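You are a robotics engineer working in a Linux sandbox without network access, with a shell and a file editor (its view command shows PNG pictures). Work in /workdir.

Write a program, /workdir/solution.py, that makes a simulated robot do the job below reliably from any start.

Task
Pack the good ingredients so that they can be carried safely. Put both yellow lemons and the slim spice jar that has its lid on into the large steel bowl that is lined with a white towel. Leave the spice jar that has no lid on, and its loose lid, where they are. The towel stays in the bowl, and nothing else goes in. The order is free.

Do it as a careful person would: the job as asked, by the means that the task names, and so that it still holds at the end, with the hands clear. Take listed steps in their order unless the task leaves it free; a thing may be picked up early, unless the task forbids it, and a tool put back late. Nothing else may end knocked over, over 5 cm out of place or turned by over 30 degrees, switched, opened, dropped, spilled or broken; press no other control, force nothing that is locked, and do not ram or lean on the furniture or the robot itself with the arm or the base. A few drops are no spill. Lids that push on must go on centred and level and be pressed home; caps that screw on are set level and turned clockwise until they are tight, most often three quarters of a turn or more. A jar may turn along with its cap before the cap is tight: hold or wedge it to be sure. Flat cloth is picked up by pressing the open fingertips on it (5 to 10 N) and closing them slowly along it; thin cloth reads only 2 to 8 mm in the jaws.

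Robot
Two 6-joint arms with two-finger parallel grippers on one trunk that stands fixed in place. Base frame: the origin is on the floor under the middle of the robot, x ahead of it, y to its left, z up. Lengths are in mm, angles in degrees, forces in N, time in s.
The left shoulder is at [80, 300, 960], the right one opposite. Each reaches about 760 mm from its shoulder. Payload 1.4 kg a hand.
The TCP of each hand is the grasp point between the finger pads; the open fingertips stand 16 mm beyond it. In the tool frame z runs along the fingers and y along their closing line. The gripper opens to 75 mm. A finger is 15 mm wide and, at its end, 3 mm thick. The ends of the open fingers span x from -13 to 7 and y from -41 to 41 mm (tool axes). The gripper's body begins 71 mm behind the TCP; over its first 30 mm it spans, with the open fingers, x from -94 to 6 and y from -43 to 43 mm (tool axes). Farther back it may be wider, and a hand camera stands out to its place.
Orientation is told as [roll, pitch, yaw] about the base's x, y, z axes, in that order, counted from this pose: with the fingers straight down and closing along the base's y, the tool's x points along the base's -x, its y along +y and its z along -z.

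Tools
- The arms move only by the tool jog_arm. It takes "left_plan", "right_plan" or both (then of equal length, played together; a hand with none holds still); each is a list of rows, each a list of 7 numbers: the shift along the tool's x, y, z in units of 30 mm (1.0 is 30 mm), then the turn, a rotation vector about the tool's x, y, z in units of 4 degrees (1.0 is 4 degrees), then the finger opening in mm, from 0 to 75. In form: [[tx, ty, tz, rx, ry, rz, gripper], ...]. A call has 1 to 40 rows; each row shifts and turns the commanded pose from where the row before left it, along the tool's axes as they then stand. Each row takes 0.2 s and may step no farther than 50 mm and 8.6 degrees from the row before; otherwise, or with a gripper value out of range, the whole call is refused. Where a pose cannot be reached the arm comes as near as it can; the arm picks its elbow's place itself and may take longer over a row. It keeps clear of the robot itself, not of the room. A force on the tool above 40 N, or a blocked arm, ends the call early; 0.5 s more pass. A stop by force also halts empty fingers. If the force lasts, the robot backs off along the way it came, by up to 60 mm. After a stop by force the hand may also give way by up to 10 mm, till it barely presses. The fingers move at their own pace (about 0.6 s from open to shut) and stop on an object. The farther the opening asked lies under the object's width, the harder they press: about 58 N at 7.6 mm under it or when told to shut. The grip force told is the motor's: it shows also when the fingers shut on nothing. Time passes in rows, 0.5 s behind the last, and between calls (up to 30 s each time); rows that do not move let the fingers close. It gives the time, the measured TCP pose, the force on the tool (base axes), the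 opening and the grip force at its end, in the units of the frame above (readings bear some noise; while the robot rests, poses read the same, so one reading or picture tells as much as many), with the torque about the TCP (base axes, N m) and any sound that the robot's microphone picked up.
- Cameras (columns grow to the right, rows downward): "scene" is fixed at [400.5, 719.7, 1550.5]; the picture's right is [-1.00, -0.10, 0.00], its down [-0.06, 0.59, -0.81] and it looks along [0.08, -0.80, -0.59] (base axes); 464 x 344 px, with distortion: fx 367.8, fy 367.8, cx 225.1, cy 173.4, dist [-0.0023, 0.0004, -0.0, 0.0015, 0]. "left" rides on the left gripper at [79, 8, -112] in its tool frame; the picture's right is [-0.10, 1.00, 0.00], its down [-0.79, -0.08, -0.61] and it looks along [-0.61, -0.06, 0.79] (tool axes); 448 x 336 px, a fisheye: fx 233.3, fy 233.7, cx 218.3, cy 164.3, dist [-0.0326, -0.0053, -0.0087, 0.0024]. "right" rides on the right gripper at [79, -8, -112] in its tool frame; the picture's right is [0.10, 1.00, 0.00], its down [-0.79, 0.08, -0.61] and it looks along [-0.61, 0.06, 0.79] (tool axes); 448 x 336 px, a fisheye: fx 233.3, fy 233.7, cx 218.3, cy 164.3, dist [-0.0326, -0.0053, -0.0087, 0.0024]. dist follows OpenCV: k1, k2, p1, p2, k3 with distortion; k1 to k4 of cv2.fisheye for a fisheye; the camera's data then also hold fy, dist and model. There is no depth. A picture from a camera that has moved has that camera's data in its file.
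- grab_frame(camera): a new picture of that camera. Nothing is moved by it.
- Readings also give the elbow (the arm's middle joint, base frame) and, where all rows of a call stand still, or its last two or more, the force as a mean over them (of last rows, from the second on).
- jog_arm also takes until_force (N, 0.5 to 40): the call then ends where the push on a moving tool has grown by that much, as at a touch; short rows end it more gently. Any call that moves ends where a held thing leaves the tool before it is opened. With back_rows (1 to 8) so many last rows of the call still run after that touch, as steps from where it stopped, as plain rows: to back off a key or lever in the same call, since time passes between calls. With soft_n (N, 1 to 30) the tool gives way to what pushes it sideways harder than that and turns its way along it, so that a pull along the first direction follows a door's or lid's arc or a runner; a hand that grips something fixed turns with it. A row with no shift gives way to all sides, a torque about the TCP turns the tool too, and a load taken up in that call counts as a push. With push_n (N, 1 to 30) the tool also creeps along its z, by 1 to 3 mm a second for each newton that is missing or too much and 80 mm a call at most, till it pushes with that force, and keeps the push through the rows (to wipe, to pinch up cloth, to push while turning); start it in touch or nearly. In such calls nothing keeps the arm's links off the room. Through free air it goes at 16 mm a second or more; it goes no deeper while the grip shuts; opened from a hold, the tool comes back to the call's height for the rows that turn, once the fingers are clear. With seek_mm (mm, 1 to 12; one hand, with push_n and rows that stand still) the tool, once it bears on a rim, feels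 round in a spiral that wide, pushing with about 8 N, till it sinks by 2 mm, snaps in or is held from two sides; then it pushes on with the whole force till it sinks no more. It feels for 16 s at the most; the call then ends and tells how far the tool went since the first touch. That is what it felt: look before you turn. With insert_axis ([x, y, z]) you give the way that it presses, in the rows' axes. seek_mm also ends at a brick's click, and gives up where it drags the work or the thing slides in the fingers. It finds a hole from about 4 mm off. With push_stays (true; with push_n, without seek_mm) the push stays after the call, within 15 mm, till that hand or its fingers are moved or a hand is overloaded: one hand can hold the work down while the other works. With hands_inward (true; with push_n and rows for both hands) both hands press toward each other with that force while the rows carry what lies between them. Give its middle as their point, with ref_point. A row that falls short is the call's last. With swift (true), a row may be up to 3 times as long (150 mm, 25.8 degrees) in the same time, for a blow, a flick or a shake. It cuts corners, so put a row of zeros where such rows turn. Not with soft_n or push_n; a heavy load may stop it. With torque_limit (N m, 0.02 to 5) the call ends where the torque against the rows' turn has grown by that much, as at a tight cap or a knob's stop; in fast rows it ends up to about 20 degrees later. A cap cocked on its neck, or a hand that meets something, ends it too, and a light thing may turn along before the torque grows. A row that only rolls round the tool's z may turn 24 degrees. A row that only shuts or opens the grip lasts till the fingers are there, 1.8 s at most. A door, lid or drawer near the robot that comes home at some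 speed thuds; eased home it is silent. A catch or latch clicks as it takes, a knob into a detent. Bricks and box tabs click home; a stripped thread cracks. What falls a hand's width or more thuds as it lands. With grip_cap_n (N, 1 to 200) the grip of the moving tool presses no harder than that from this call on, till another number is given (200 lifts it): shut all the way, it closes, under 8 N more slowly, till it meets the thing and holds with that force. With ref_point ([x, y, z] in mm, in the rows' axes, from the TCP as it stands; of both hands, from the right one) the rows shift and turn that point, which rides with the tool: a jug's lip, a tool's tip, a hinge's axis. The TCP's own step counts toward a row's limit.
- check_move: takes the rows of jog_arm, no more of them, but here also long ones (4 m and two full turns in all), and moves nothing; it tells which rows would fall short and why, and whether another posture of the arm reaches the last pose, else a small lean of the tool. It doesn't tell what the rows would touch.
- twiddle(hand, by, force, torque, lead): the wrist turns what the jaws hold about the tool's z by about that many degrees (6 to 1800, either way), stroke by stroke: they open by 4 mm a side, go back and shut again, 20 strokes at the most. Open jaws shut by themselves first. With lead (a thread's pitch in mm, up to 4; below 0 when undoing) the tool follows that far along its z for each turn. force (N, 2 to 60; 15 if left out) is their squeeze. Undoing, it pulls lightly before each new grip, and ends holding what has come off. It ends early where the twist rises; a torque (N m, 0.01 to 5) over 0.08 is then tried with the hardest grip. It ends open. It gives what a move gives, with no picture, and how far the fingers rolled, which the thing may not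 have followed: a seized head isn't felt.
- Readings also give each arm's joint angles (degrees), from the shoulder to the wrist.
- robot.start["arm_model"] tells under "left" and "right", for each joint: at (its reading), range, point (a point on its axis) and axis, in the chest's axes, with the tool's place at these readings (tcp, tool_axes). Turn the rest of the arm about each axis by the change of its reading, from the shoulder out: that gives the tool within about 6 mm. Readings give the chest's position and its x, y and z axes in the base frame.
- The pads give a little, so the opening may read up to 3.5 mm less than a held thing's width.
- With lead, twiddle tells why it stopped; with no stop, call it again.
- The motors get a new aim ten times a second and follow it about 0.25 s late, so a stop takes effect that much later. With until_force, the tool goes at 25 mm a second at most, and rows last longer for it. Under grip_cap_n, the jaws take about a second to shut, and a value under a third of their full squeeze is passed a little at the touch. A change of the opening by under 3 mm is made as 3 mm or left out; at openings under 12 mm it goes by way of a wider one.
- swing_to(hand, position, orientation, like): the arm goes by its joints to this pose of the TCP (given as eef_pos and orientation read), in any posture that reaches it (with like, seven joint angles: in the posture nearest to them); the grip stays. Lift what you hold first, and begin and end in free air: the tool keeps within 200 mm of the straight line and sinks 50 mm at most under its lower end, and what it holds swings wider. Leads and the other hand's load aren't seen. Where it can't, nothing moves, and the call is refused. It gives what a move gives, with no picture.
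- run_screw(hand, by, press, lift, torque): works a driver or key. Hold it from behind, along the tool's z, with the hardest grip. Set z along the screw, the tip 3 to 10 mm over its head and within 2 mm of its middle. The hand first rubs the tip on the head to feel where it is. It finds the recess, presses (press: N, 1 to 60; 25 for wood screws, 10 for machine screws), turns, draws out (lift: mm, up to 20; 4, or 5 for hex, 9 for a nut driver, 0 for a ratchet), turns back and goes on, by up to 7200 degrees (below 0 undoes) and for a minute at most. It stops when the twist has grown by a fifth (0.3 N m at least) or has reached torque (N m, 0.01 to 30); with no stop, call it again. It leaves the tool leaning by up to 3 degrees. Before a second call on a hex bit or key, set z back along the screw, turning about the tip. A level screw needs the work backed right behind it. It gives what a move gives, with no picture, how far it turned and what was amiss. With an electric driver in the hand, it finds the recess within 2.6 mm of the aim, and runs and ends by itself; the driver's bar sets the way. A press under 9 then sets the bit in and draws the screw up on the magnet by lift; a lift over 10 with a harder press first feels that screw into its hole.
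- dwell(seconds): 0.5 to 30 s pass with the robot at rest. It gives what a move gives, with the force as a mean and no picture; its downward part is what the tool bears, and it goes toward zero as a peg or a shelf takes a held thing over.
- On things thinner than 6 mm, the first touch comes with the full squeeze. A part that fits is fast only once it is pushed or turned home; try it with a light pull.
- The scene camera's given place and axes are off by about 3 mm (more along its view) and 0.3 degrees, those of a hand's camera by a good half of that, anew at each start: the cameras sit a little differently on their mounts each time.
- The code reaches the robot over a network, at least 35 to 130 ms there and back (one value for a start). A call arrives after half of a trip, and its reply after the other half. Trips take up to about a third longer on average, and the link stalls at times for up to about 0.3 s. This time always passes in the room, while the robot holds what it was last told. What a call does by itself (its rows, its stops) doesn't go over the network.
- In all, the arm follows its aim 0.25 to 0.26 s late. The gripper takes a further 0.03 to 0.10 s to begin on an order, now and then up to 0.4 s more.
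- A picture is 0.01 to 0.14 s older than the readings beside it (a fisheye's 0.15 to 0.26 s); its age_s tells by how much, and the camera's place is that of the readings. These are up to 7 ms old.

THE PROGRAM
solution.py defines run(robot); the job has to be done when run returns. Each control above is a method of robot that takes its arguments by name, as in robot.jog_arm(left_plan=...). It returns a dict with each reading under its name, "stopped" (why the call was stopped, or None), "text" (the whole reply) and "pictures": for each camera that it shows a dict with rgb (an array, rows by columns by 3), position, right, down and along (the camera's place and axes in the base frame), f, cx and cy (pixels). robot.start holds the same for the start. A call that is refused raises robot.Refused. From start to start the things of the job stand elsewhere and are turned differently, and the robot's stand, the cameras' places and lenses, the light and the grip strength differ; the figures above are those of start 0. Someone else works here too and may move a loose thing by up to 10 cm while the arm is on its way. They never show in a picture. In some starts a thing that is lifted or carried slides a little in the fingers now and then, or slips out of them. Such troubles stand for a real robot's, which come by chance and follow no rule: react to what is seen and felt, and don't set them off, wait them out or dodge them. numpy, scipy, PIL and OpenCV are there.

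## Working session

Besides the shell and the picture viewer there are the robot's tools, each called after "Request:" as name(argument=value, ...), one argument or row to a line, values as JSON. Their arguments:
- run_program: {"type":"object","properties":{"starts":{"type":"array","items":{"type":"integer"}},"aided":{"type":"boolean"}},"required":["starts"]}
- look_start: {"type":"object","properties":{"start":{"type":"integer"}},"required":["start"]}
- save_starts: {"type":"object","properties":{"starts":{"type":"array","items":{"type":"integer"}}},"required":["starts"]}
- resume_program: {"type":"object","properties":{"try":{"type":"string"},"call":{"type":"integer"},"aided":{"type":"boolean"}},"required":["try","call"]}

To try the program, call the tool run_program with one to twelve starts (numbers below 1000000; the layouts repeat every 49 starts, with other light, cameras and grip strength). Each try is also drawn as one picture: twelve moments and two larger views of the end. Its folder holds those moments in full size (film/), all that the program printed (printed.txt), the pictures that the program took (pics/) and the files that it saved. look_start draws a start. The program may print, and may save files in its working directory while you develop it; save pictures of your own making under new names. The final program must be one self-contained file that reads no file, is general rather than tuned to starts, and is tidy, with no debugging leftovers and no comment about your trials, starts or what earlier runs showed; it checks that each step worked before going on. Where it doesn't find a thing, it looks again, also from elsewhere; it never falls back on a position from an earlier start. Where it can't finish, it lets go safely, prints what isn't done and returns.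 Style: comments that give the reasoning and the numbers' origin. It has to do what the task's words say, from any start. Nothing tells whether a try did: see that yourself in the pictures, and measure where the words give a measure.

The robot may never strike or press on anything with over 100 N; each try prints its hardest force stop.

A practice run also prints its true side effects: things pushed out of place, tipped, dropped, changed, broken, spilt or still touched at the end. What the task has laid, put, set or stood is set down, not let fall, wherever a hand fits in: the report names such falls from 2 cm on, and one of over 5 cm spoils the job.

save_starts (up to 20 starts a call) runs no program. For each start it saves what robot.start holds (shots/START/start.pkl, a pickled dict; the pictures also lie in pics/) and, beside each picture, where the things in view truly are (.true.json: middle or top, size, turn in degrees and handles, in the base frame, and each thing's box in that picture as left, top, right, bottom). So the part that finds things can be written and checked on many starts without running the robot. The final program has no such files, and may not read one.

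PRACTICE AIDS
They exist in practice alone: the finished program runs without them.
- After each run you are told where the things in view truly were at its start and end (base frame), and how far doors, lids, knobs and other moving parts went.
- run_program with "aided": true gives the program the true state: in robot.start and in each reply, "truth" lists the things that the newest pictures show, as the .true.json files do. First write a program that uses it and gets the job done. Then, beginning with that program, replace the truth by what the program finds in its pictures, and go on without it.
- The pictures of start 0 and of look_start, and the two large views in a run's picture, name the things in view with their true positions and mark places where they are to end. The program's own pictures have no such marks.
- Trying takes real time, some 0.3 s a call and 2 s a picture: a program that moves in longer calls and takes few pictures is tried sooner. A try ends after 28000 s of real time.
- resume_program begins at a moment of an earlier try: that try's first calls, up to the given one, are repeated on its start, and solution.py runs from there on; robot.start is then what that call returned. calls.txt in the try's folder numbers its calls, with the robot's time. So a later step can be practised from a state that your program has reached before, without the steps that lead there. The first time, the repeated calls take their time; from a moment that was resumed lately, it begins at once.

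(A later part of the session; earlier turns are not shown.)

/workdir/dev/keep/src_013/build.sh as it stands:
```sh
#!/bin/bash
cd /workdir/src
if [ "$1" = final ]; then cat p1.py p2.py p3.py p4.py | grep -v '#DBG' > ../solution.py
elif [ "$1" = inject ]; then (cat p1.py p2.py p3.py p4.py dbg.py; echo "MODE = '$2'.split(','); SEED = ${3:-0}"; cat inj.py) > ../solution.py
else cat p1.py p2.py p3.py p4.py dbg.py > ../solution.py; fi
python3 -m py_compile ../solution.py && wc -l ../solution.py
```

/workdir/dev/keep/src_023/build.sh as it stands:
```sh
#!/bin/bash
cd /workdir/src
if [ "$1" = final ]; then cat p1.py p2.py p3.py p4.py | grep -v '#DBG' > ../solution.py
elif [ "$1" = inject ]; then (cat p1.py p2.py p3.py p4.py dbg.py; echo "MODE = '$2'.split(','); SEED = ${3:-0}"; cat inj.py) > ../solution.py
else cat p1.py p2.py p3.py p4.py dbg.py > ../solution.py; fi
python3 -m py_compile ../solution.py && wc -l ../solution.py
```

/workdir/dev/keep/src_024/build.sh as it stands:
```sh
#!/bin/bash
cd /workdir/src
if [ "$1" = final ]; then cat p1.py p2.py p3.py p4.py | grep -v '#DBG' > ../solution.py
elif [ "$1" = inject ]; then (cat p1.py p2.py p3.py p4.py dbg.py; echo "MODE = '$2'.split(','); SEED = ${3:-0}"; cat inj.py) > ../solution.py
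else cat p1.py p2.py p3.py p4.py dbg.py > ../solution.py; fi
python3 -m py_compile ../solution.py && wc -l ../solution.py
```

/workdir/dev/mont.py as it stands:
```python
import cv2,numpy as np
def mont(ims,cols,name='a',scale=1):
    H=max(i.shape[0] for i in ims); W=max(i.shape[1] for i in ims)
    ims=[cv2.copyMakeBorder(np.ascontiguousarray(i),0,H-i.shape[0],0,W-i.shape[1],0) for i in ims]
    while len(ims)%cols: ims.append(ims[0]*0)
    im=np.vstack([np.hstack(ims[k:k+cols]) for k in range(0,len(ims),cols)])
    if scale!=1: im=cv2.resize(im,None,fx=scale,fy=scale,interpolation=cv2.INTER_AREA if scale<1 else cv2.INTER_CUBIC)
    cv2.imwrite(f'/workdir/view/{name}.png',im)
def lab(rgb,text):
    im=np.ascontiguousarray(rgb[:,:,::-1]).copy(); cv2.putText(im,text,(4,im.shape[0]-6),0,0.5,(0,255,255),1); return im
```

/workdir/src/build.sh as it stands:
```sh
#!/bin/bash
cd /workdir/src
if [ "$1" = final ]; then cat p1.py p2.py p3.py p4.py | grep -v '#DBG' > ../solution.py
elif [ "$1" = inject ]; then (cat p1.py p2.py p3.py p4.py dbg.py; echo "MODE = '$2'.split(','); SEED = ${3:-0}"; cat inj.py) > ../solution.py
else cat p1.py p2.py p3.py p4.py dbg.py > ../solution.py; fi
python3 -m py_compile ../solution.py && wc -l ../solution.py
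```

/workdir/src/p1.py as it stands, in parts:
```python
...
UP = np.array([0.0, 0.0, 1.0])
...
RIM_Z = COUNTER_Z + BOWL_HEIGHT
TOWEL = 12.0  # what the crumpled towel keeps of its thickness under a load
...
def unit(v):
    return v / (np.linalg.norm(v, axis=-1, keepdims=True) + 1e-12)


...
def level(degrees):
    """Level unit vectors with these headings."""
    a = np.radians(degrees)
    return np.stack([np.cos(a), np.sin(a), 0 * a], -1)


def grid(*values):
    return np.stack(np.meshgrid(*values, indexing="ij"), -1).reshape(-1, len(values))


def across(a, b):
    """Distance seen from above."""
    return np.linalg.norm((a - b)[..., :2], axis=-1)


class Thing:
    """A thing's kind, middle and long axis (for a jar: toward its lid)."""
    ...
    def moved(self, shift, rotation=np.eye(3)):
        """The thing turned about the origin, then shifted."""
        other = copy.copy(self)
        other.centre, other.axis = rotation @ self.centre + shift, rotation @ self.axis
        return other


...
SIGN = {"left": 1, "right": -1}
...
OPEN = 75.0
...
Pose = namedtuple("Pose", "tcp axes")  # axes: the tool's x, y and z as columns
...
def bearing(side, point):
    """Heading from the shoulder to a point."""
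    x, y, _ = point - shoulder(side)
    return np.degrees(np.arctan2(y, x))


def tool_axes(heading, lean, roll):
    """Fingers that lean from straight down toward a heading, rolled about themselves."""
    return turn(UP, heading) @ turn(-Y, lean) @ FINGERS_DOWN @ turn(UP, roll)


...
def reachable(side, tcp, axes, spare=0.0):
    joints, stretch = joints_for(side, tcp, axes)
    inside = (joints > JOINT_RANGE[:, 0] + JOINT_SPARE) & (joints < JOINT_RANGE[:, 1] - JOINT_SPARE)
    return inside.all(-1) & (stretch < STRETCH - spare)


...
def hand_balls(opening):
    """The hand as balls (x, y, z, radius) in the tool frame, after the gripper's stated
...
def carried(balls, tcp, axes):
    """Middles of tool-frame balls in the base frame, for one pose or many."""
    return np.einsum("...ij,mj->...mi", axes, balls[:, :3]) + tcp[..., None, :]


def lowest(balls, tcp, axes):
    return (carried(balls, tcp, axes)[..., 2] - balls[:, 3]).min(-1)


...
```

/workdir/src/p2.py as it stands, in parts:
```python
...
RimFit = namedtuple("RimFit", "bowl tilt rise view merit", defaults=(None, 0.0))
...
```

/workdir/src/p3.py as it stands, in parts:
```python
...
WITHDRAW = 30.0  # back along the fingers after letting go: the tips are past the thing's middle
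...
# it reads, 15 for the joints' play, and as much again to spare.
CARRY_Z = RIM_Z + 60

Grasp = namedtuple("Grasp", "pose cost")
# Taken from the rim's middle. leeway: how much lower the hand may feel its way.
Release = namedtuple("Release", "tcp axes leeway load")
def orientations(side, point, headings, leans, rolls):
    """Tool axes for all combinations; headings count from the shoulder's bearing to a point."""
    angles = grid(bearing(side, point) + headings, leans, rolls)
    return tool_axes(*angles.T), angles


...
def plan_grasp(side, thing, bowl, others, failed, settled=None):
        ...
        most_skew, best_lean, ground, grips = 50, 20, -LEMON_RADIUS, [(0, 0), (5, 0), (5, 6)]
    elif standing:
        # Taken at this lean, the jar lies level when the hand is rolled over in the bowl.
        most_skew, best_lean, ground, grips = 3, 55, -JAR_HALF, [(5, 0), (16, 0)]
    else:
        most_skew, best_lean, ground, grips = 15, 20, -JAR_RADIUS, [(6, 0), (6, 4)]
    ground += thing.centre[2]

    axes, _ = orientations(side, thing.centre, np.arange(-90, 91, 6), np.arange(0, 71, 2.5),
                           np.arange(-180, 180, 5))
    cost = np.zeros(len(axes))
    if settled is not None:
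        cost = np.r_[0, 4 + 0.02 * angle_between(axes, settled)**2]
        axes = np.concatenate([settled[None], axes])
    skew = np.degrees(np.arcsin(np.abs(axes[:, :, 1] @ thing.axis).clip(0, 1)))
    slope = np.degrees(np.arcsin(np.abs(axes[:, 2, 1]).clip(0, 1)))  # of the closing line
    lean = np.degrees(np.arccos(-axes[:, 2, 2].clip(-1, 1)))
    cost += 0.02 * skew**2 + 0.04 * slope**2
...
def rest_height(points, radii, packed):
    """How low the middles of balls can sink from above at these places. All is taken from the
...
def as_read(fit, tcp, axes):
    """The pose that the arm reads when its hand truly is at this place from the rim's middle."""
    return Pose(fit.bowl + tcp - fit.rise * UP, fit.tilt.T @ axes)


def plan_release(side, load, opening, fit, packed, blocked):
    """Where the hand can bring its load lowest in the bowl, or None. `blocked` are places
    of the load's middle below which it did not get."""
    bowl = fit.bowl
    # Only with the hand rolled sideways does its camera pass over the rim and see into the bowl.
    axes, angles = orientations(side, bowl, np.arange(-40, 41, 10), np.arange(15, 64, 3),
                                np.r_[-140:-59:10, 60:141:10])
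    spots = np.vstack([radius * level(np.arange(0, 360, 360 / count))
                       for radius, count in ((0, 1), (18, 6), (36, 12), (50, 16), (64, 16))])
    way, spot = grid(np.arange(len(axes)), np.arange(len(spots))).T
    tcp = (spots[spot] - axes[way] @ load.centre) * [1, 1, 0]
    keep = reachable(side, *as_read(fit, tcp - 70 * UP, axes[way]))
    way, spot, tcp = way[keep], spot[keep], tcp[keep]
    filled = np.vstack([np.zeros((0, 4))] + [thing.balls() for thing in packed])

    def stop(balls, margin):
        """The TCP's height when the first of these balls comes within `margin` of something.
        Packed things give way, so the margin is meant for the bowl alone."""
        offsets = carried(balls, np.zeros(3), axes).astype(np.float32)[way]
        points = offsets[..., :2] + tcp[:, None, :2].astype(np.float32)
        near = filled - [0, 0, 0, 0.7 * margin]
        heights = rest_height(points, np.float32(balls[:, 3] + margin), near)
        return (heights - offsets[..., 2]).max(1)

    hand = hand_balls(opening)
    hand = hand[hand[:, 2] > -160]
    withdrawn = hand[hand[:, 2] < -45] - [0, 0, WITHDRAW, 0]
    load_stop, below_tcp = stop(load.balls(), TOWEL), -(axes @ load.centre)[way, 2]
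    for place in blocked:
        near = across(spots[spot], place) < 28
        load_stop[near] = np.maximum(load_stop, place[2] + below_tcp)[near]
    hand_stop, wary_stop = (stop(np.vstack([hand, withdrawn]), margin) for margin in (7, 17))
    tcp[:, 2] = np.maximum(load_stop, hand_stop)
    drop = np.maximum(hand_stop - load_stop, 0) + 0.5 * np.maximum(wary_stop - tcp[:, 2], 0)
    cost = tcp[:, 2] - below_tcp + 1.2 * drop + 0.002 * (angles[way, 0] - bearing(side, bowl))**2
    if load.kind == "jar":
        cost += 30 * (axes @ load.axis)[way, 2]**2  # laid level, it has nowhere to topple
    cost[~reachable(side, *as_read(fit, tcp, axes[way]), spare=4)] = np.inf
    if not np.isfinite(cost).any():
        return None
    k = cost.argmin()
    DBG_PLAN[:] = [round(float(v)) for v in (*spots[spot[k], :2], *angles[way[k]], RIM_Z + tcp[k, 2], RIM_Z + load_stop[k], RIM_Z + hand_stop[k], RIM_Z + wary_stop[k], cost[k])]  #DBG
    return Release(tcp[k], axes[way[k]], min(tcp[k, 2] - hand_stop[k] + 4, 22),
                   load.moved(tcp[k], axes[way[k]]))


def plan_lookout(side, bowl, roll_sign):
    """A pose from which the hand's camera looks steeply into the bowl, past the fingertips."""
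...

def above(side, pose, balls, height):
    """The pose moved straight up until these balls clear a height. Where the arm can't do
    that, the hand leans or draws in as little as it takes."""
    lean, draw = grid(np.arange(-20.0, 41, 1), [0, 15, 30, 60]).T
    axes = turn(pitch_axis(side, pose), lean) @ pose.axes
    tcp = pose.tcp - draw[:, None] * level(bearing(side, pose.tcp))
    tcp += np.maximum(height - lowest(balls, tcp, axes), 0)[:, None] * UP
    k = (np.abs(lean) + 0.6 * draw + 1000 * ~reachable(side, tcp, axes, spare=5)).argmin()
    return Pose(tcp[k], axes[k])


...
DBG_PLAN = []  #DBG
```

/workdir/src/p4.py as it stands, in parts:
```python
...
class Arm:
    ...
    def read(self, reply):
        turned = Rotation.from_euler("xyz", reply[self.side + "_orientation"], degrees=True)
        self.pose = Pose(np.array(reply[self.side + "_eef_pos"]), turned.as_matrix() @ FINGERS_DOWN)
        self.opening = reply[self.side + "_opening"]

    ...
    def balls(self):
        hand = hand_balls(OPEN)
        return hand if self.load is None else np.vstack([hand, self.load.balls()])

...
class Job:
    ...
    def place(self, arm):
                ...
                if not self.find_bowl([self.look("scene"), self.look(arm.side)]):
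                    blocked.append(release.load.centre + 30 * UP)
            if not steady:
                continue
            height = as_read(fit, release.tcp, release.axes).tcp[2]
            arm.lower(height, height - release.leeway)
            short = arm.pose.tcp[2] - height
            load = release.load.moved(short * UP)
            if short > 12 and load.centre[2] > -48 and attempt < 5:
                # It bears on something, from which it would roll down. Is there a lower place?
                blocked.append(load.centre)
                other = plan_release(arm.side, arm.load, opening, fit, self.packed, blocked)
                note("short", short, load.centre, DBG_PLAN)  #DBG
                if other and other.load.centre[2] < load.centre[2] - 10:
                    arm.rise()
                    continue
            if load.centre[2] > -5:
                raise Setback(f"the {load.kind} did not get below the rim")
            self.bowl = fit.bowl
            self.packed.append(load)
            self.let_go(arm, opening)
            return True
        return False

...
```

View /workdir/runs/025_start1271/film.png

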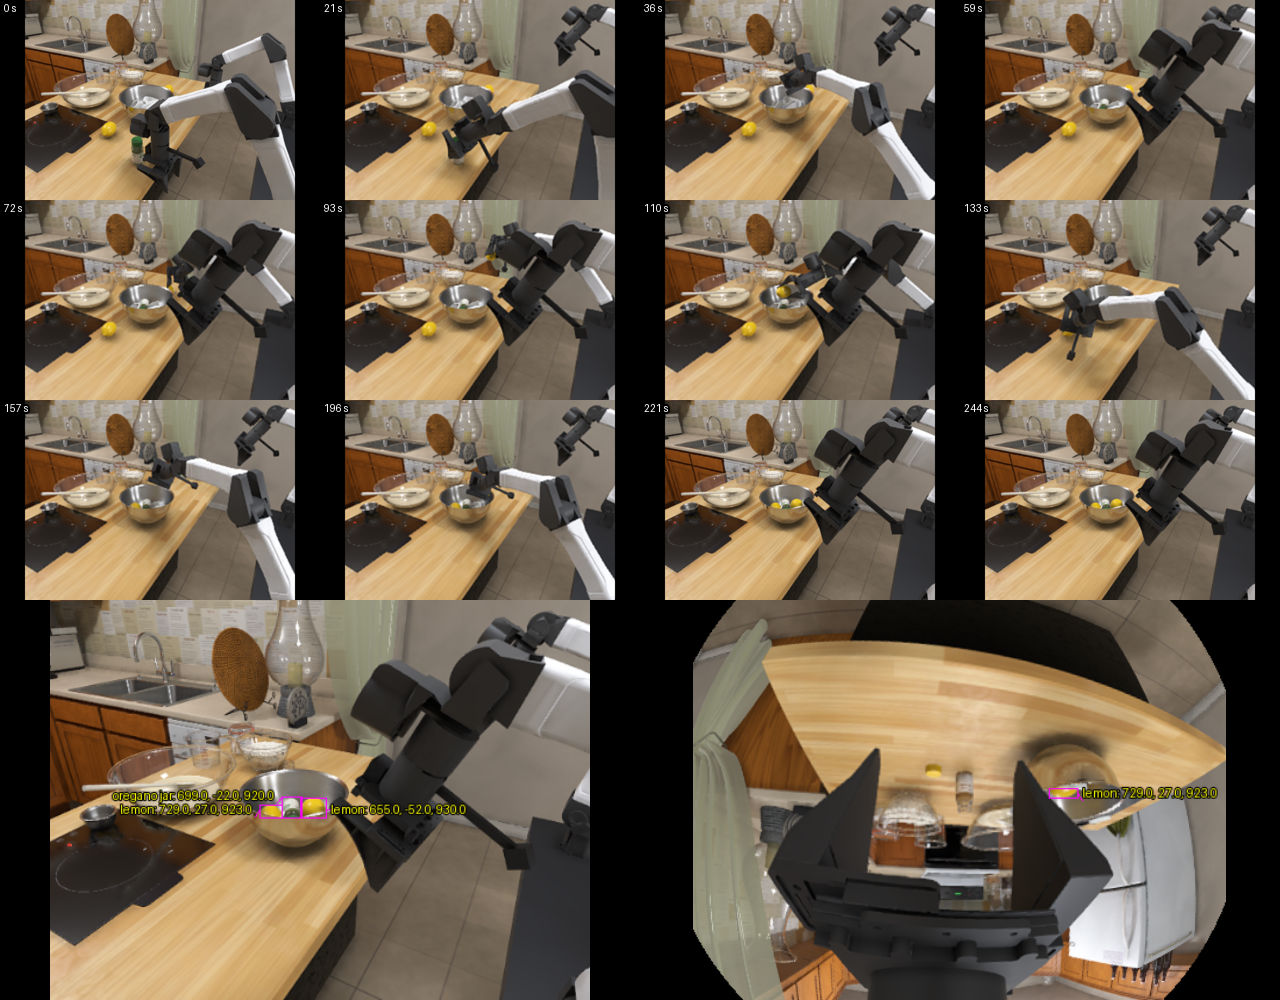

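```bash
cd /workdir; cp -r src dev/keep/src_025; cp solution.py dev/keep/solution_025.py; src/build.sh
```

```text
1406 ../solution.py
```

Request:
run_program(
  starts=[46,1271],
  aided=true,
)

```text
start 46: the program ran to its end; ended at 190 s after 169 calls; force stops 0; side effects: none; picture: runs/026_start46/film.png
truly, at the start (base frame, mm): oregano jar middle [548.0, 274.0, 925.0], turned -92.0 degrees; lemon middle [752.0, 199.0, 903.0]; lemon middle [705.0, -299.0, 903.0]; lid middle [548.0, 274.0, 969.0], turned -92.0 degrees; lid middle [800.0, -280.0, 884.0], turned -90.0 degrees; white dish towel middle [676.0, -1.0, 919.0], its own corners [[632.0, 42.0, 892.0], [647.0, -53.0, 890.0], [738.0, -30.0, 919.0], [725.0, 78.0, 956.0]], 20% lying open; steel mixing bowl middle [680.0, 0.0, 937.0], turned -90.0 degrees; cumin jar middle [820.0, -200.0, 925.0], turned -90.0 degrees
truly, at the end (base frame, mm): oregano jar middle [703.0, -8.0, 916.0], turned 105.0 degrees; lemon middle [648.0, -52.0, 945.0]; lemon middle [712.0, -56.0, 929.0]
Not done. Not seen in the bowl: 2 lemon, 1 jar.
calls 169 clock 190 pics 45

start 1271: the program ran to its end; ended at 215 s after 183 calls; force stops 0; side effects: none; picture: runs/026_start1271/film.png
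truly, at the start (base frame, mm): oregano jar middle [548.0, 274.0, 925.0], turned -92.0 degrees; lemon middle [752.0, 199.0, 903.0]; lemon middle [705.0, -299.0, 903.0]; lid middle [548.0, 274.0, 969.0], turned -92.0 degrees; white dish towel middle [676.0, -1.0, 919.0], its own corners [[632.0, 42.0, 892.0], [647.0, -53.0, 890.0], [738.0, -30.0, 919.0], [725.0, 78.0, 956.0]], 20% lying open; steel mixing bowl middle [680.0, 0.0, 937.0], turned -90.0 degrees; cumin jar middle [820.0, -200.0, 925.0], turned -90.0 degrees
truly, at the end (base frame, mm): oregano jar middle [716.0, -10.0, 924.0], turned 111.0 degrees; lemon middle [710.0, -64.0, 936.0]; lemon middle [720.0, 46.0, 929.0]
truly, parts that move: induction plate minus key slides from 0 (shut) to 2 (open) mm: -0 at the start, -0 to -0 on the way, -0 at the end; induction plate plus key slides from 0 (shut) to 2 (open) mm: -0 at the start, -0 to -0 on the way, -0 at the end
Not done. Not seen in the bowl: 2 lemon, 1 jar.
calls 183 clock 215 pics 45
```

```bash
cd /workdir; for k in 46 1271; do echo == $k; grep -E 'release|lower|short|down|open |withdrawn|inspect|grasp|closed|aim|in hand|TEXT' runs/026_start$k/notes.txt | grep -vE 'survey|sight' | cut -c1-210; done; cd dev; python3 v6.py rgb 026_start46 down open 026_start1271 down open
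```

```text
== 46
  15.4 #10 grasp 0 False (28 0 0 55 334 0 5 0 0) [0. 0. 1.]
  17.8 #13 grasp 1 False (28 0 0 55 332 0 5 0 0) [0. 0. 1.]
  21.3 #15 closed 42.2
  24.3 #17 in hand 42.2 [2.9 0.  1.4] ((3.0 0.00 10.0 1.87))
  24.3 #17 release (46 19 -36 60 100 970 970 966 977 -25)
  31.1 #21 in hand 42.2 [3.2 0.  1.3] ((3.0 0.00 15.0 1.79))
  31.1 #21 aim ([ 680.6    4.6 1000. ] [2.6 1.7 0. ] -15.8) (3.6 0.70)
  33.2 #24 in hand 42.2 [6.9 0.  0. ] ((6.0 -3.0 10.0 2.00))
  33.2 #24 aim ([ 679.8    7.6 1000. ] [2.1 2.1 0. ] -16.0) (3.4 0.76)
  48.1 #42 lower left [730.9  22.7 982.7] 985.8 977.6 [ 0.   4.6  2.4  1.1  2.6  3.3  2.6  2.2  1.7  1.4  3.4 -0.9  4.1  4.5  5.5  6.1  7.  12.8]
  48.1 #43   T left down oreg[737,16,963] lemo[752,199,903] lemo[705,-299,903] lid[695,4,972] stee[680,0,937] whit[676,-3,913] cumi[820,-200,925] lid[800,-280,884] big[1060,15,935] biga[1060,9,898] whit[1045,13
  49.3 #45   T left open oreg[709,-19,921] lemo[752,199,903] lemo[705,-299,903] stee[680,0,937] whit[671,-3,907] lid[666,-24,914] cumi[820,-200,925] lid[800,-280,884] big[1060,15,935] biga[1060,9,898] whit[1045
  50.9 #46 withdrawn [-19.   15.3  12.5]
  65.1 #55 grasp 0 False (16 17 8 50 497 34 0 0 18) [-0.6  0.8  0. ]
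  68.0 #58 grasp 1 False (16 17 8 50 500 34 0 0 19) [-0.6  0.8  0. ]
  70.0 #60 grasp 2 False (16 11 8 50 505 34 0 0 18) [-0.7  0.7  0. ]
  72.2 #63 grasp 2 False (16 11 8 50 506 34 0 0 19) [-0.7  0.7  0. ]
  76.8 #66 closed 54.2
  81.6 #69 in hand 53.9 [-3.2  1.2 -1.3] 
  81.6 #69 release (45 -45 16 63 -100 980 980 971 982 -18)
  89.6 #72 in hand 53.9 [-3.7  1.   1.9] 
  89.6 #72 aim ([ 680.3    4.4 1000. ] [0.9 0.1 0. ] 0.07) (0.19 0.82)
  92.4 #76 in hand 53.9 [-4.3  1.1  1.9] 
  92.4 #76 aim ([ 681.9    1.  1000. ] [ 0.8 -0.   0. ] -0.73) (0.19 0.82)
 107.8 #95 lower right [733.2 -43.8 968.6] 981.1 967.7 [ 0.   0.3 -0.7  2.6 -1.3  0.9 -2.2 -0.  -1.8  3.9  3.4 -2.3  2.   3.  -0.4 -0.8  2.6  7.1  1.2]
 107.8 #96   T right down oreg[709,-19,920] lemo[752,199,903] lemo[725,-45,971] stee[680,0,937] whit[669,-3,908] cumi[820,-200,925] lid[800,-280,884] big[1060,15,935] biga[1060,9,898] whit[1045,131,982] smal[10
 109.0 #98   T right open oreg[709,-17,918] lemo[752,199,903] lemo[744,-53,960] stee[680,0,937] whit[668,-3,907] cumi[820,-200,925] lid[800,-280,884] big[1060,15,935] biga[1060,9,898] whit[1045,131,982] smal[10
 110.6 #99 withdrawn [-23.6  -9.2  15.1]
 124.9 #108 grasp 0 False (7 37 26 60 504 -45 5 6 100) [0. 1. 0.]
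 127.6 #111 grasp 1 False (14 31 25 58 509 -46 5 6 80) [-0.1  1.   0. ]
 129.2 #113 grasp 2 False (13 36 25 58 507 -41 5 6 88) [-0.1  1.   0. ]
 134.2 #117 closed 53.0
 138.8 #120 in hand 52.6 [-8.7  2.2 13.8] 
 138.8 #120 release (-18 -31 -26 54 -80 1010 1010 1007 1020 7)
 146.7 #124 in hand 52.6 [ 2.5 -3.1 -2.3] 
 146.7 #124 aim ([ 671.7   -2.3 1000. ] [3.7 2.2 0. ] -20.0) (6.7 0.88)
 150.1 #128 in hand 52.6 [ 1.5 -3.2 -0.6] 
 150.1 #128 aim ([ 671.8    0.3 1000. ] [4.  2.1 0. ] -21.4) (6.3 0.88)
 158.6 #138 lower left [ 635.8  -39.1 1023.5] 1031.6 1024.3 [ 0.   1.8  0.1  3.9  6.4 -0.2  1.9  3.1  5.7  2.9]
 158.6 #139   T left down oreg[706,-12,916] lemo[650,-37,1000] lemo[711,-60,933] stee[680,0,937] lid[663,-24,915] whit[664,1,908] cumi[820,-200,925] lid[800,-280,884] big[1060,15,935] biga[1060,9,898] whit[1045
 159.8 #141   T left open oreg[705,-8,916] lemo[664,-42,965] lemo[715,-55,930] stee[680,-1,937] lid[662,-20,915] whit[664,2,908] cumi[820,-200,925] lid[800,-280,884] big[1060,15,935] biga[1060,9,898] whit[1045,
 161.6 #142 withdrawn [-20.2   9.8  24.4]
== 1271
  15.9 #10 grasp 0 False (28 0 0 55 336 0 5 0 0) [0. 0. 1.]
  18.8 #13 grasp 1 False (28 0 0 55 333 0 5 0 0) [0. 0. 1.]
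  22.4 #15 closed 42.5
  25.4 #17 in hand 42.5 [3.3 0.  1.4] ((3.0 0.00 15.0 1.75))
  25.4 #17 release (46 19 -26 60 100 970 970 962 974 -28)
  32.6 #21 in hand 42.0 [-4.6 -0.   3.9] ((0.00 6.0 -10.0 1.77))
  32.6 #21 aim ([ 678.7    3.1 1000. ] [1.9 0.8 0. ] -18.9) (4.0 0.82)
  34.8 #24 in hand 42.0 [3.3 0.  1.4] ((3.0 0.00 15.0 1.86))
  34.8 #24 aim ([ 680.1    4.4 1000. ] [1.7 2.1 0. ] -14.1) (6.9 0.74)
  51.5 #43 lower left [728.5  18.9 970.8] 984.1 972.2 [ 0.  -6.1 -2.4 -9.1 -4.6 -3.  -7.6 -4.7 -5.2 -1.6 -6.9 -3.6 -2.1 -0.8 -3.  -1.6 -0.3 -0.   1.5]
  51.5 #44   T left down oreg[733,15,952] lemo[752,199,903] lemo[705,-299,903] lid[694,-5,962] stee[681,0,937] whit[676,-3,911] cumi[820,-200,925] lid[800,-280,884] big[1060,15,935] biga[1060,9,898] whit[1045,1
  52.8 #46   T left open oreg[719,-13,926] lemo[752,199,903] lemo[705,-299,903] stee[681,0,937] whit[672,-3,906] lid[678,-29,920] cumi[820,-200,925] lid[800,-280,884] big[1060,15,935] biga[1060,9,898] whit[1045
  54.5 #47 withdrawn [-21.3  10.3  19.5]
  68.7 #55 grasp 0 True (16 12 8 50 501 40 0 0 17) [-0.6  0.8  0. ]
  75.1 #59 grasp 0 False (16 12 8 50 502 40 0 0 17) [-0.6  0.8  0. ]
  78.9 #63 grasp 1 False (16 12 8 50 505 39 0 0 19) [-0.6  0.8  0. ]
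  81.0 #65 grasp 2 False (16 12 8 50 509 40 0 0 21) [-0.6  0.8  0. ]
  87.9 #71 closed 53.5
  93.0 #74 in hand 53.0 [-2.1 -2.6  0.9] 
  93.0 #74 release (0 64 26 63 90 974 974 974 984 -20)
  99.0 #78 in hand 53.0 [-2.6 -3.1 -0.5] 
  99.0 #78 aim ([ 681.5    3.5 1000. ] [-0.  -0.9  0. ] 6.2) (0.45 0.83)
 102.7 #83 in hand 53.0 [-3.  -3.9  0.2] 
 102.7 #83 aim ([ 682.4    2.3 1000. ] [-0.  -0.9  0. ] 5.6) (0.38 0.81)
 120.2 #103 lower right [684.1  72.7 956.4] 968.4 964.4 [0.  5.6 5.2 0.7 4.  1.9 3.5 4.8 1.2 4.1 5.9 1.4 5.1 3.4 5.9 3.7 5.6 3.  6.9 3.5]
 120.2 #104   T right down oreg[719,-12,925] lemo[752,199,903] lemo[679,61,960] stee[681,0,937] whit[671,-2,906] lid[678,-29,920] cumi[820,-200,925] whit[1045,131,982] big[1060,15,935] biga[1060,9,898]
 122.0 #106   T right open oreg[719,-12,925] lemo[752,199,903] lemo[717,48,930] stee[681,0,937] whit[669,-4,903] lid[678,-29,920] cumi[820,-200,925] whit[1045,131,982] big[1060,15,935] biga[1060,9,898]
 123.7 #107 withdrawn [-19.3 -11.3  25.9]
 139.7 #116 grasp 0 False (12 31 25 58 510 -46 5 6 79) [-0.1  1.   0. ]
 144.9 #122 grasp 1 False (13 31 25 58 510 -46 5 6 78) [-0.1  1.   0. ]
 147.9 #125 grasp 2 False (14 26 25 58 510 -46 5 6 75) [-0.2  1.   0. ]
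 152.4 #128 closed 54.8
 157.1 #131 in hand 54.0 [-5.8 -0.5  9.8] 
 157.1 #131 release (19 -46 -16 63 -90 996 996 985 997 -11)
 165.6 #135 in hand 54.0 [ 1.2 -3.4 -0.8] 
 165.6 #135 aim ([ 678.2    1.7 1000. ] [3.9 1.6 0. ] -21.0) (3.2 0.56)
 170.7 #141 in hand 54.0 [ 0.1 -2.9 -0.1] 
 170.7 #141 aim ([ 676.7    1.2 1000. ] [3.1 2.  0. ] -21.2) (9.5 0.78)
 180.7 #152 lower left [ 683.3  -47.7 1002.9] 1017.6 1001.8 [ 0.  -5.8 -6.  -2.2 -4.1 -3.2 -0.4 -5.1 -1.8 -4.3 -5.7]
 180.7 #153   T left down oreg[719,-12,925] lemo[697,-48,978] lemo[720,46,930] lid[678,-29,920] stee[681,0,937] whit[669,-4,906] cumi[820,-200,925] lid[800,-280,884] big[1060,15,935] biga[1060,9,898] whit[1045,
 182.0 #155   T left open oreg[716,-10,924] lemo[712,-64,937] lemo[720,46,929] stee[681,0,937] lid[675,-27,919] whit[668,-3,906] cumi[820,-200,925] lid[800,-280,884] big[1060,15,935] biga[1060,9,898] whit[1045,
 183.7 #156 withdrawn [-21.7   8.3  22.6]
```

View /workdir/view/a.png

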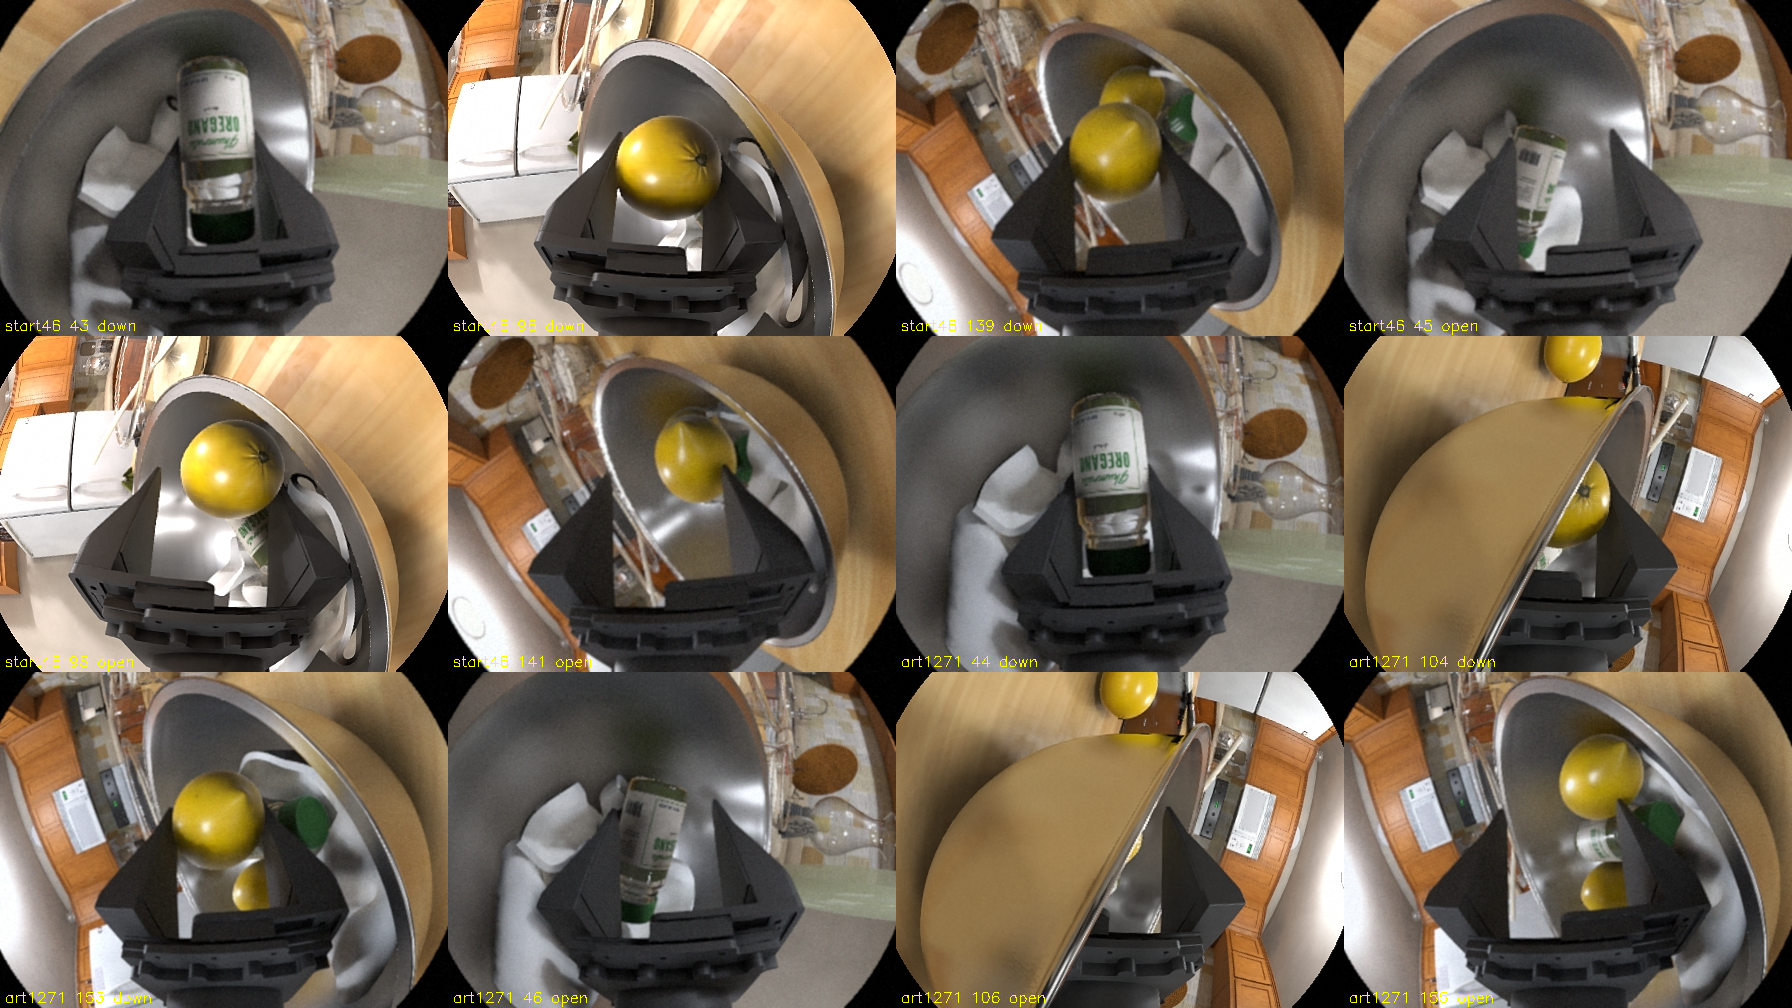

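```bash
cd /workdir/dev; cat > g1.py <<'E'
from v6 import *
import time
jar=Thing('jar',np.array([-6.,0,-3]),np.array([-0.82,0,-0.57]))
for bx,by in ((630,-50),(680,0),(680,-50),(730,0)):
  bowl=np.array([bx,by,1000.]); fit=RimFit(bowl,np.eye(3),-12.)
  J=Thing('jar',np.array([28.,-12,-82]),level(200.)); Lm=Thing('lemon',np.array([35.,-58,-68]),level(20.))
  print(bx,by,'lookout',[plan_lookout(s,bowl,r) is not None for s in SIGN for r in(-1,1)])
  for name,side,load,op,packed in (('jar','left',jar,60,[]),('lemon1','right',Thing('lemon',np.array([-5.,0,-2]),X),70,[J]),('lemon2','left',Thing('lemon',np.array([-5.,0,4]),X),70,[J,Lm])):
    t=time.time(); r=plan_release(side,load,op,fit,packed,[]); print('  ',name,r and DBG_PLAN,round(time.time()-t,1))
E
python3 g1.py
```

```text
630 -50 lookout [True, True, True, True]
   jar [0, -36, -32, 51, -100, 943, 943, 942, 958, -45] 0.2
   lemon1 [0, 50, 34, 36, 120, 930, 930, 928, 942, -63] 0.8
   lemon2 [45, 45, -12, 57, 100, 962, 962, 953, 965, -39] 0.5
680 0 lookout [False, False, False, False]
   jar [35, 35, -16, 60, 100, 968, 968, 965, 976, -26] 0.1
   lemon1 [18, 31, 16, 60, 100, 969, 963, 969, 982, -15] 0.3
   lemon2 [46, 19, -36, 60, 100, 973, 973, 966, 979, -26] 0.4
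680 -50 lookout [False, False, True, True]
   jar [24, 59, -19, 63, 110, 1018, 1017, 1018, 1032, 27] 0.1
   lemon1 [24, 59, 12, 57, 100, 958, 958, 953, 961, -40] 0.4
   lemon2 [-9, -16, -29, 63, -80, 992, 974, 992, 1022, 30] 0.2
730 0 lookout [False, False, False, False]
   jar [-64, 0, -44, 54, 100, 1028, 1016, 1028, 1038, 51] 0.1
   lemon1 [-18, -31, 34, 63, -90, 1023, 971, 1023, 1038, 95] 0.1
   lemon2 [-31, -18, -24, 63, -100, 1027, 970, 1027, 1038, 100] 0.2
```

```bash
cd /workdir/dev; cat > g2.py <<'E'
from v6 import *
import time
src=open('/workdir/src/p3.py').read()
def variant(*pairs):
    s=src
    for a,b in pairs: assert a in s,a; s=s.replace(a,b)
    g=dict(globals()); exec(s,g); return g
A=("np.arange(15, 64, 3)","np.arange(42, 80, 2)")
B=("((0, 1), (18, 6), (36, 12), (50, 16), (64, 16))","((0, 1), (18, 8), (28,12), (36, 16), (44,20), (52, 24), (60, 28), (68,32),(76,32))")
C=("np.r_[-140:-59:10, 60:141:10]","np.r_[-140:141:10]")
C2=("np.r_[-140:-59:10, 60:141:10]","np.r_[-140:-59:5, 60:141:5]")
H=("np.arange(-40, 41, 10), np.arange(42","np.arange(-30, 31, 5), np.arange(42")
D=("spare=4)","spare=0)")
jar=Thing('jar',np.array([-6.,0,-3]),np.array([-0.82,0,-0.57]))
for vn,V in (('lean',[A]),('lean+spots',[A,B]),('allrolls',[A,C]),('fine',[A,B,C2,H]),('spare0',[A,B,D])):
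 g=variant(*V); print(vn)
 for bx,by in ((680,0),):
  bowl=np.array([bx,by,1000.]); fit=RimFit(bowl,np.eye(3),-12.)
  J=Thing('jar',np.array([28.,-12,-82]),level(200.)); Lm=Thing('lemon',np.array([35.,-58,-68]),level(20.))
  for name,side,load,op,packed in (('jar','left',jar,60,[]),('lemon1','right',Thing('lemon',np.array([-5.,0,-2]),X),70,[J]),('lemon2','left',Thing('lemon',np.array([-5.,0,4]),X),70,[J,Lm])):
    t=time.time(); r=g['plan_release'](side,load,op,fit,packed,[]); print('  ',name,r and g['DBG_PLAN'],r and round(r.load.centre[2]+1000),round(time.time()-t,1))
E
python3 g2.py
```

```text
lean
   jar [0, -50, -26, 58, -100, 968, 968, 960, 971, -28] 969 0.5
   lemon1 [18, 31, 16, 60, 100, 969, 963, 969, 982, -15] 969 1.1
   lemon2 [35, 35, -16, 58, 100, 965, 965, 962, 975, -32] 962 1.7
lean+spots
   jar [0, -44, -26, 56, -100, 956, 955, 956, 969, -33] 956 1.6
   lemon1 [14, 33, 16, 58, 100, 963, 961, 963, 982, -23] 963 3.6
   lemon2 [37, 37, -16, 58, 100, 964, 964, 961, 975, -32] 961 5.7
allrolls
   jar [0, -50, -26, 58, -100, 968, 968, 960, 971, -28] 969 0.7
   lemon1 [18, 31, 16, 60, 100, 969, 963, 969, 982, -15] 969 2.1
   lemon2 [35, 35, -16, 58, 100, 965, 965, 962, 975, -32] 962 3.1
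fine
   jar [0, -44, -26, 56, -100, 956, 955, 956, 969, -33] 956 4.8
   lemon1 [14, 33, 16, 58, 100, 963, 961, 963, 982, -23] 963 12.7
   lemon2 [37, 37, -16, 58, 95, 963, 963, 959, 969, -36] 961 16.6
spare0
   jar [36, 26, -26, 56, 100, 955, 955, 955, 966, -36] 956 1.3
   lemon1 [14, 42, 16, 58, 100, 961, 954, 961, 970, -24] 962 3.7
   lemon2 [37, 37, -16, 56, 100, 964, 964, 955, 971, -34] 961 5.5
```

```bash
cd /workdir; python3 - <<'E'
p='/workdir/src/p3.py'; s=open(p).read()
old=s[s.index('def plan_release'):s.index('def above(')]
s=s.replace(old,'''def plan_release(side, load, opening, fit, packed, blocked):
    """Where the hand can bring its load lowest in the bowl, or None. `blocked` are places
    of the load's middle below which it did not get."""
    filled = np.vstack([np.zeros((0, 4))] + [thing.balls() for thing in packed])
    hand = hand_balls(opening)
    hand = hand[hand[:, 2] > -160]
    hand = np.vstack([hand, hand[hand[:, 2] < -45] - [0, 0, WITHDRAW, 0]])  # and on its way out

    def judge(tries):
        """Those within reach, the best first, and the release for that one. A try is the
        hand's heading, lean and roll, then x and y of the load's middle."""
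        axes = tool_axes(bearing(side, fit.bowl) + tries[:, 0], *tries[:, 1:3].T)
        middle = axes @ load.centre
        tcp = np.c_[tries[:, 3:] - middle[:, :2], np.zeros(len(tries))]
        keep = reachable(side, *as_read(fit, tcp - 70 * UP, axes))
        tries, axes, middle, tcp = tries[keep], axes[keep], middle[keep], tcp[keep]

        def stop(balls, margin):
            """The TCP's height when the first of these balls comes within `margin` of something.
            Packed things give way, so the margin is meant for the bowl alone."""
            points = np.float32(carried(balls, tcp, axes))
            near = filled - [0, 0, 0, 0.7 * margin]
            heights = rest_height(points, np.float32(balls[:, 3] + margin), near)
            return (heights - points[..., 2]).max(1)

        load_stop, hand_stop, wary_stop = stop(load.balls(), TOWEL), stop(hand, 7), stop(hand, 17)
        for place in blocked:
            near = across(tcp + middle, place) < 28
            load_stop[near] = np.maximum(load_stop, place[2] - middle[:, 2])[near]
        tcp[:, 2] = np.maximum(load_stop, hand_stop)
        drop = np.maximum(hand_stop - load_stop, 0) + 0.5 * np.maximum(wary_stop - tcp[:, 2], 0)
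        cost = tcp[:, 2] + middle[:, 2] + 1.2 * drop + 0.002 * tries[:, 0]**2
        if load.kind == "jar":
            cost += 30 * (axes @ load.axis)[:, 2]**2  # laid level, it has nowhere to topple
        order = np.argsort(cost)
        order = order[reachable(side, *as_read(fit, tcp, axes), spare=4)[order]]
        if not len(order):
            return None, None
        k = order[0]
        DBG_PLAN[:] = [round(float(v)) for v in (*tries[k, 3:], *tries[k, :3], RIM_Z + tcp[k, 2], RIM_Z + load_stop[k], RIM_Z + hand_stop[k], RIM_Z + wary_stop[k], cost[k])]  #DBG
        leeway = min(tcp[k, 2] - hand_stop[k] + 4, 22)
        return tries[order], Release(tcp[k], axes[k], leeway, load.moved(tcp[k], axes[k]))

    # Only with the hand rolled sideways does its camera pass over the rim and see into the bowl.
    angles = grid(np.arange(-40, 41, 10), np.arange(15, 64, 3), np.r_[-140:-59:10, 60:141:10])
    spots = np.vstack([radius * level(np.arange(0, 360, 360 / count))[:, :2]
                       for radius, count in ((0, 1), (18, 6), (36, 12), (50, 16), (64, 16))])
    tries, release = judge(np.c_[np.repeat(angles, len(spots), 0), np.tile(spots, (len(angles), 1))])
    # At the end of the arm's reach, one step of that grid costs 10 in height: search in between.
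    noise = np.random.default_rng(0).normal
    for spread in (0.5, 0.25):
        if release and release.load.centre[2] > LOW_ENOUGH:
            scatter = spread * noise(size=(3000, 5)) * [10, 3, 10, 15, 15]
            tries, release = judge(np.r_[tries[:20], np.resize(tries[:20], (3000, 5)) + scatter])
    return release


def plan_lookout(side, bowl, roll_sign):
    """A pose from which the hand's camera looks steeply into the bowl, past the fingertips."""
    camera = np.array([79.0, 0.0, -112.0])
    axes = orientations(side, bowl, np.arange(-30, 31, 10), np.arange(15, 76, 2.5),
                        roll_sign * np.arange(40, 131, 10))
    # The bowl belongs in the middle of the picture's part above the fingers; one that is too
    # far off for that is seen more to the side, with the hand leaning out over it.
    for aside in (0, 0.2, 0.4, 0.6):
        sight = unit(np.array([-0.28, roll_sign * aside, 0.96]))
        tcp = bowl - 70 * UP - axes @ (camera + 330 * sight)
        ok = reachable(side, tcp, axes, spare=10) & (lowest(hand_balls(OPEN), tcp, axes) > CARRY_Z)
        k = np.where(ok, (axes @ sight)[:, 2], np.inf).argmin()
        DBG_PLAN[:] = [aside, round(float(np.degrees(np.arcsin(-(axes @ sight)[k, 2]))))]  #DBG
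        if ok[k]:
            return Pose(tcp[k], axes[k])
    return None


''')
s=s.replace('''    angles = grid(bearing(side, point) + headings, leans, rolls)
    return tool_axes(*angles.T), angles
''','''    return tool_axes(*grid(bearing(side, point) + headings, leans, rolls).T)
''')
s=s.replace('''    axes, _ = orientations(side, thing.centre, np.arange(-90, 91, 6), np.arange(0, 71, 2.5),
                           np.arange(-180, 180, 5))''','''    axes = orientations(side, thing.centre, np.arange(-90, 91, 6), np.arange(0, 71, 2.5),
                        np.arange(-180, 180, 5))''')
s=s.replace('''CARRY_Z = RIM_Z + 60
''','''CARRY_Z = RIM_Z + 60
# From the rim: a lemon's middle comes to rest 70 below it, and has 20 to go at most from here.
SETTLED, LOW_ENOUGH = -70.0, -50.0
''')
open(p,'w').write(s)
p='/workdir/src/p4.py'; s=open(p).read()
s=s.replace("load.centre[2] > -48 and","load.centre[2] > LOW_ENOUGH and")
s=s.replace("self.packed.append(load)","self.packed.append(load.moved(min(SETTLED - load.centre[2], 0) * UP))")
open(p,'w').write(s)
E
cd dev; python3 g1.py; cat > g3.py <<'E'
from v6 import *
for bx,by in ((530,0),(580,0),(580,-100),(630,0),(630,-50),(680,0),(680,-50),(730,0)):
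    bowl=np.array([bx,by,1000.]); print(bx,by,[(plan_lookout(s,bowl,r) is not None and DBG_PLAN[:]) for s in SIGN for r in(-1,1)])
E
python3 g3.py
```

```text
630 -50 lookout [True, True, True, True]
   jar [0, -36, 0, 51, -100, 943, 943, 942, 958, -45] 0.6
   lemon1 [0, 50, 10, 36, 120, 930, 930, 928, 942, -63] 1.3
   lemon2 [43, 46, 21, 55, 98, 959, 959, 950, 961, -42] 1.0
680 0 lookout [False, False, False, False]
   jar [1, -44, 2, 56, -98, 956, 956, 955, 966, -35] 0.4
   lemon1 [1, 41, -2, 55, 98, 953, 949, 953, 969, -32] 0.6
   lemon2 [41, 40, 10, 58, 95, 961, 961, 959, 970, -36] 0.8
680 -50 lookout [False, False, True, True]
   jar [26, 57, 8, 64, 105, 1018, 1018, 1018, 1028, 24] 0.3
   lemon1 [5, 55, 6, 50, 111, 939, 937, 939, 952, -51] 0.8
   lemon2 [6, -31, 9, 67, -88, 983, 983, 983, 1009, -2] 0.6
730 0 lookout [False, False, False, False]
   jar [-71, -7, -13, 52, 107, 1031, 1025, 1031, 1043, 47] 0.2
   lemon1 [-20, -28, 10, 62, -89, 1021, 971, 1021, 1036, 92] 0.3
   lemon2 [-41, 67, -8, 61, 45, 1024, 1024, 1024, 1034, 32] 0.4
530 0 [[0, 69], [0, 69], [0, 69], [0, 69]]
580 0 [[0, 65], [0, 65], [0, 65], [0, 65]]
580 -100 [[0, 58], [0, 58], [0, 69], [0, 69]]
630 0 [[0, 61], [0, 61], [0, 61], [0, 61]]
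630 -50 [[0, 58], [0, 58], [0, 63], [0, 63]]
680 0 [False, False, False, False]
680 -50 [False, False, [0, 58], [0, 58]]
730 0 [False, False, False, False]
```

```bash
cd /workdir/dev; cat > g4.py <<'E'
from v6 import *
camera = np.array([79.0, 0.0, -112.0])
for bx,by in ((630,-50),(680,0),(680,-50),(730,0)):
  bowl=np.array([bx,by,1000.]); side='left'; print(bx,by)
  for roll_sign in (1,):
    axes = orientations(side, bowl, np.arange(-30, 31, 10), np.arange(15, 86, 2.5), roll_sign * np.arange(40, 131, 10))
    for d in (330,360,400):
      s=f'  {d}'
      for aside in (-0.6,-0.4,-0.2,0, 0.2, 0.4, 0.6):
        sight = unit(np.array([-0.28, roll_sign * aside, 0.96]))
        tcp = bowl - 70 * UP - axes @ (camera + d * sight)
        ok = reachable(side, tcp, axes, spare=10) & (lowest(hand_balls(OPEN), tcp, axes) > CARRY_Z)
        k = np.where(ok, (axes @ sight)[:, 2], np.inf).argmin()
        s+=f" {aside:+.1f}:{np.degrees(np.arcsin(-(axes @ sight)[k, 2])):.0f}" if ok[k] else f' {aside:+.1f}:--'
      print(s)
E
python3 g4.py
```

```text
630 -50
  330 -0.6:67 -0.4:67 -0.2:64 +0.0:58 +0.2:-- +0.4:-- +0.6:--
  360 -0.6:67 -0.4:64 -0.2:64 +0.0:58 +0.2:54 +0.4:-- +0.6:--
  400 -0.6:64 -0.4:62 -0.2:61 +0.0:56 +0.2:54 +0.4:49 +0.6:--
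680 0
  330 -0.6:64 -0.4:64 -0.2:61 +0.0:-- +0.2:-- +0.4:-- +0.6:--
  360 -0.6:64 -0.4:62 -0.2:61 +0.0:56 +0.2:54 +0.4:-- +0.6:--
  400 -0.6:62 -0.4:62 -0.2:59 +0.0:56 +0.2:52 +0.4:49 +0.6:--
680 -50
  330 -0.6:62 -0.4:62 -0.2:57 +0.0:-- +0.2:-- +0.4:-- +0.6:--
  360 -0.6:62 -0.4:62 -0.2:55 +0.0:54 +0.2:-- +0.4:-- +0.6:--
  400 -0.6:62 -0.4:59 -0.2:59 +0.0:54 +0.2:52 +0.4:47 +0.6:--
730 0
  330 -0.6:59 -0.4:58 -0.2:53 +0.0:-- +0.2:-- +0.4:-- +0.6:--
  360 -0.6:59 -0.4:58 -0.2:55 +0.0:51 +0.2:-- +0.4:-- +0.6:--
  400 -0.6:59 -0.4:56 -0.2:53 +0.0:51 +0.2:50 +0.4:45 +0.6:--
```

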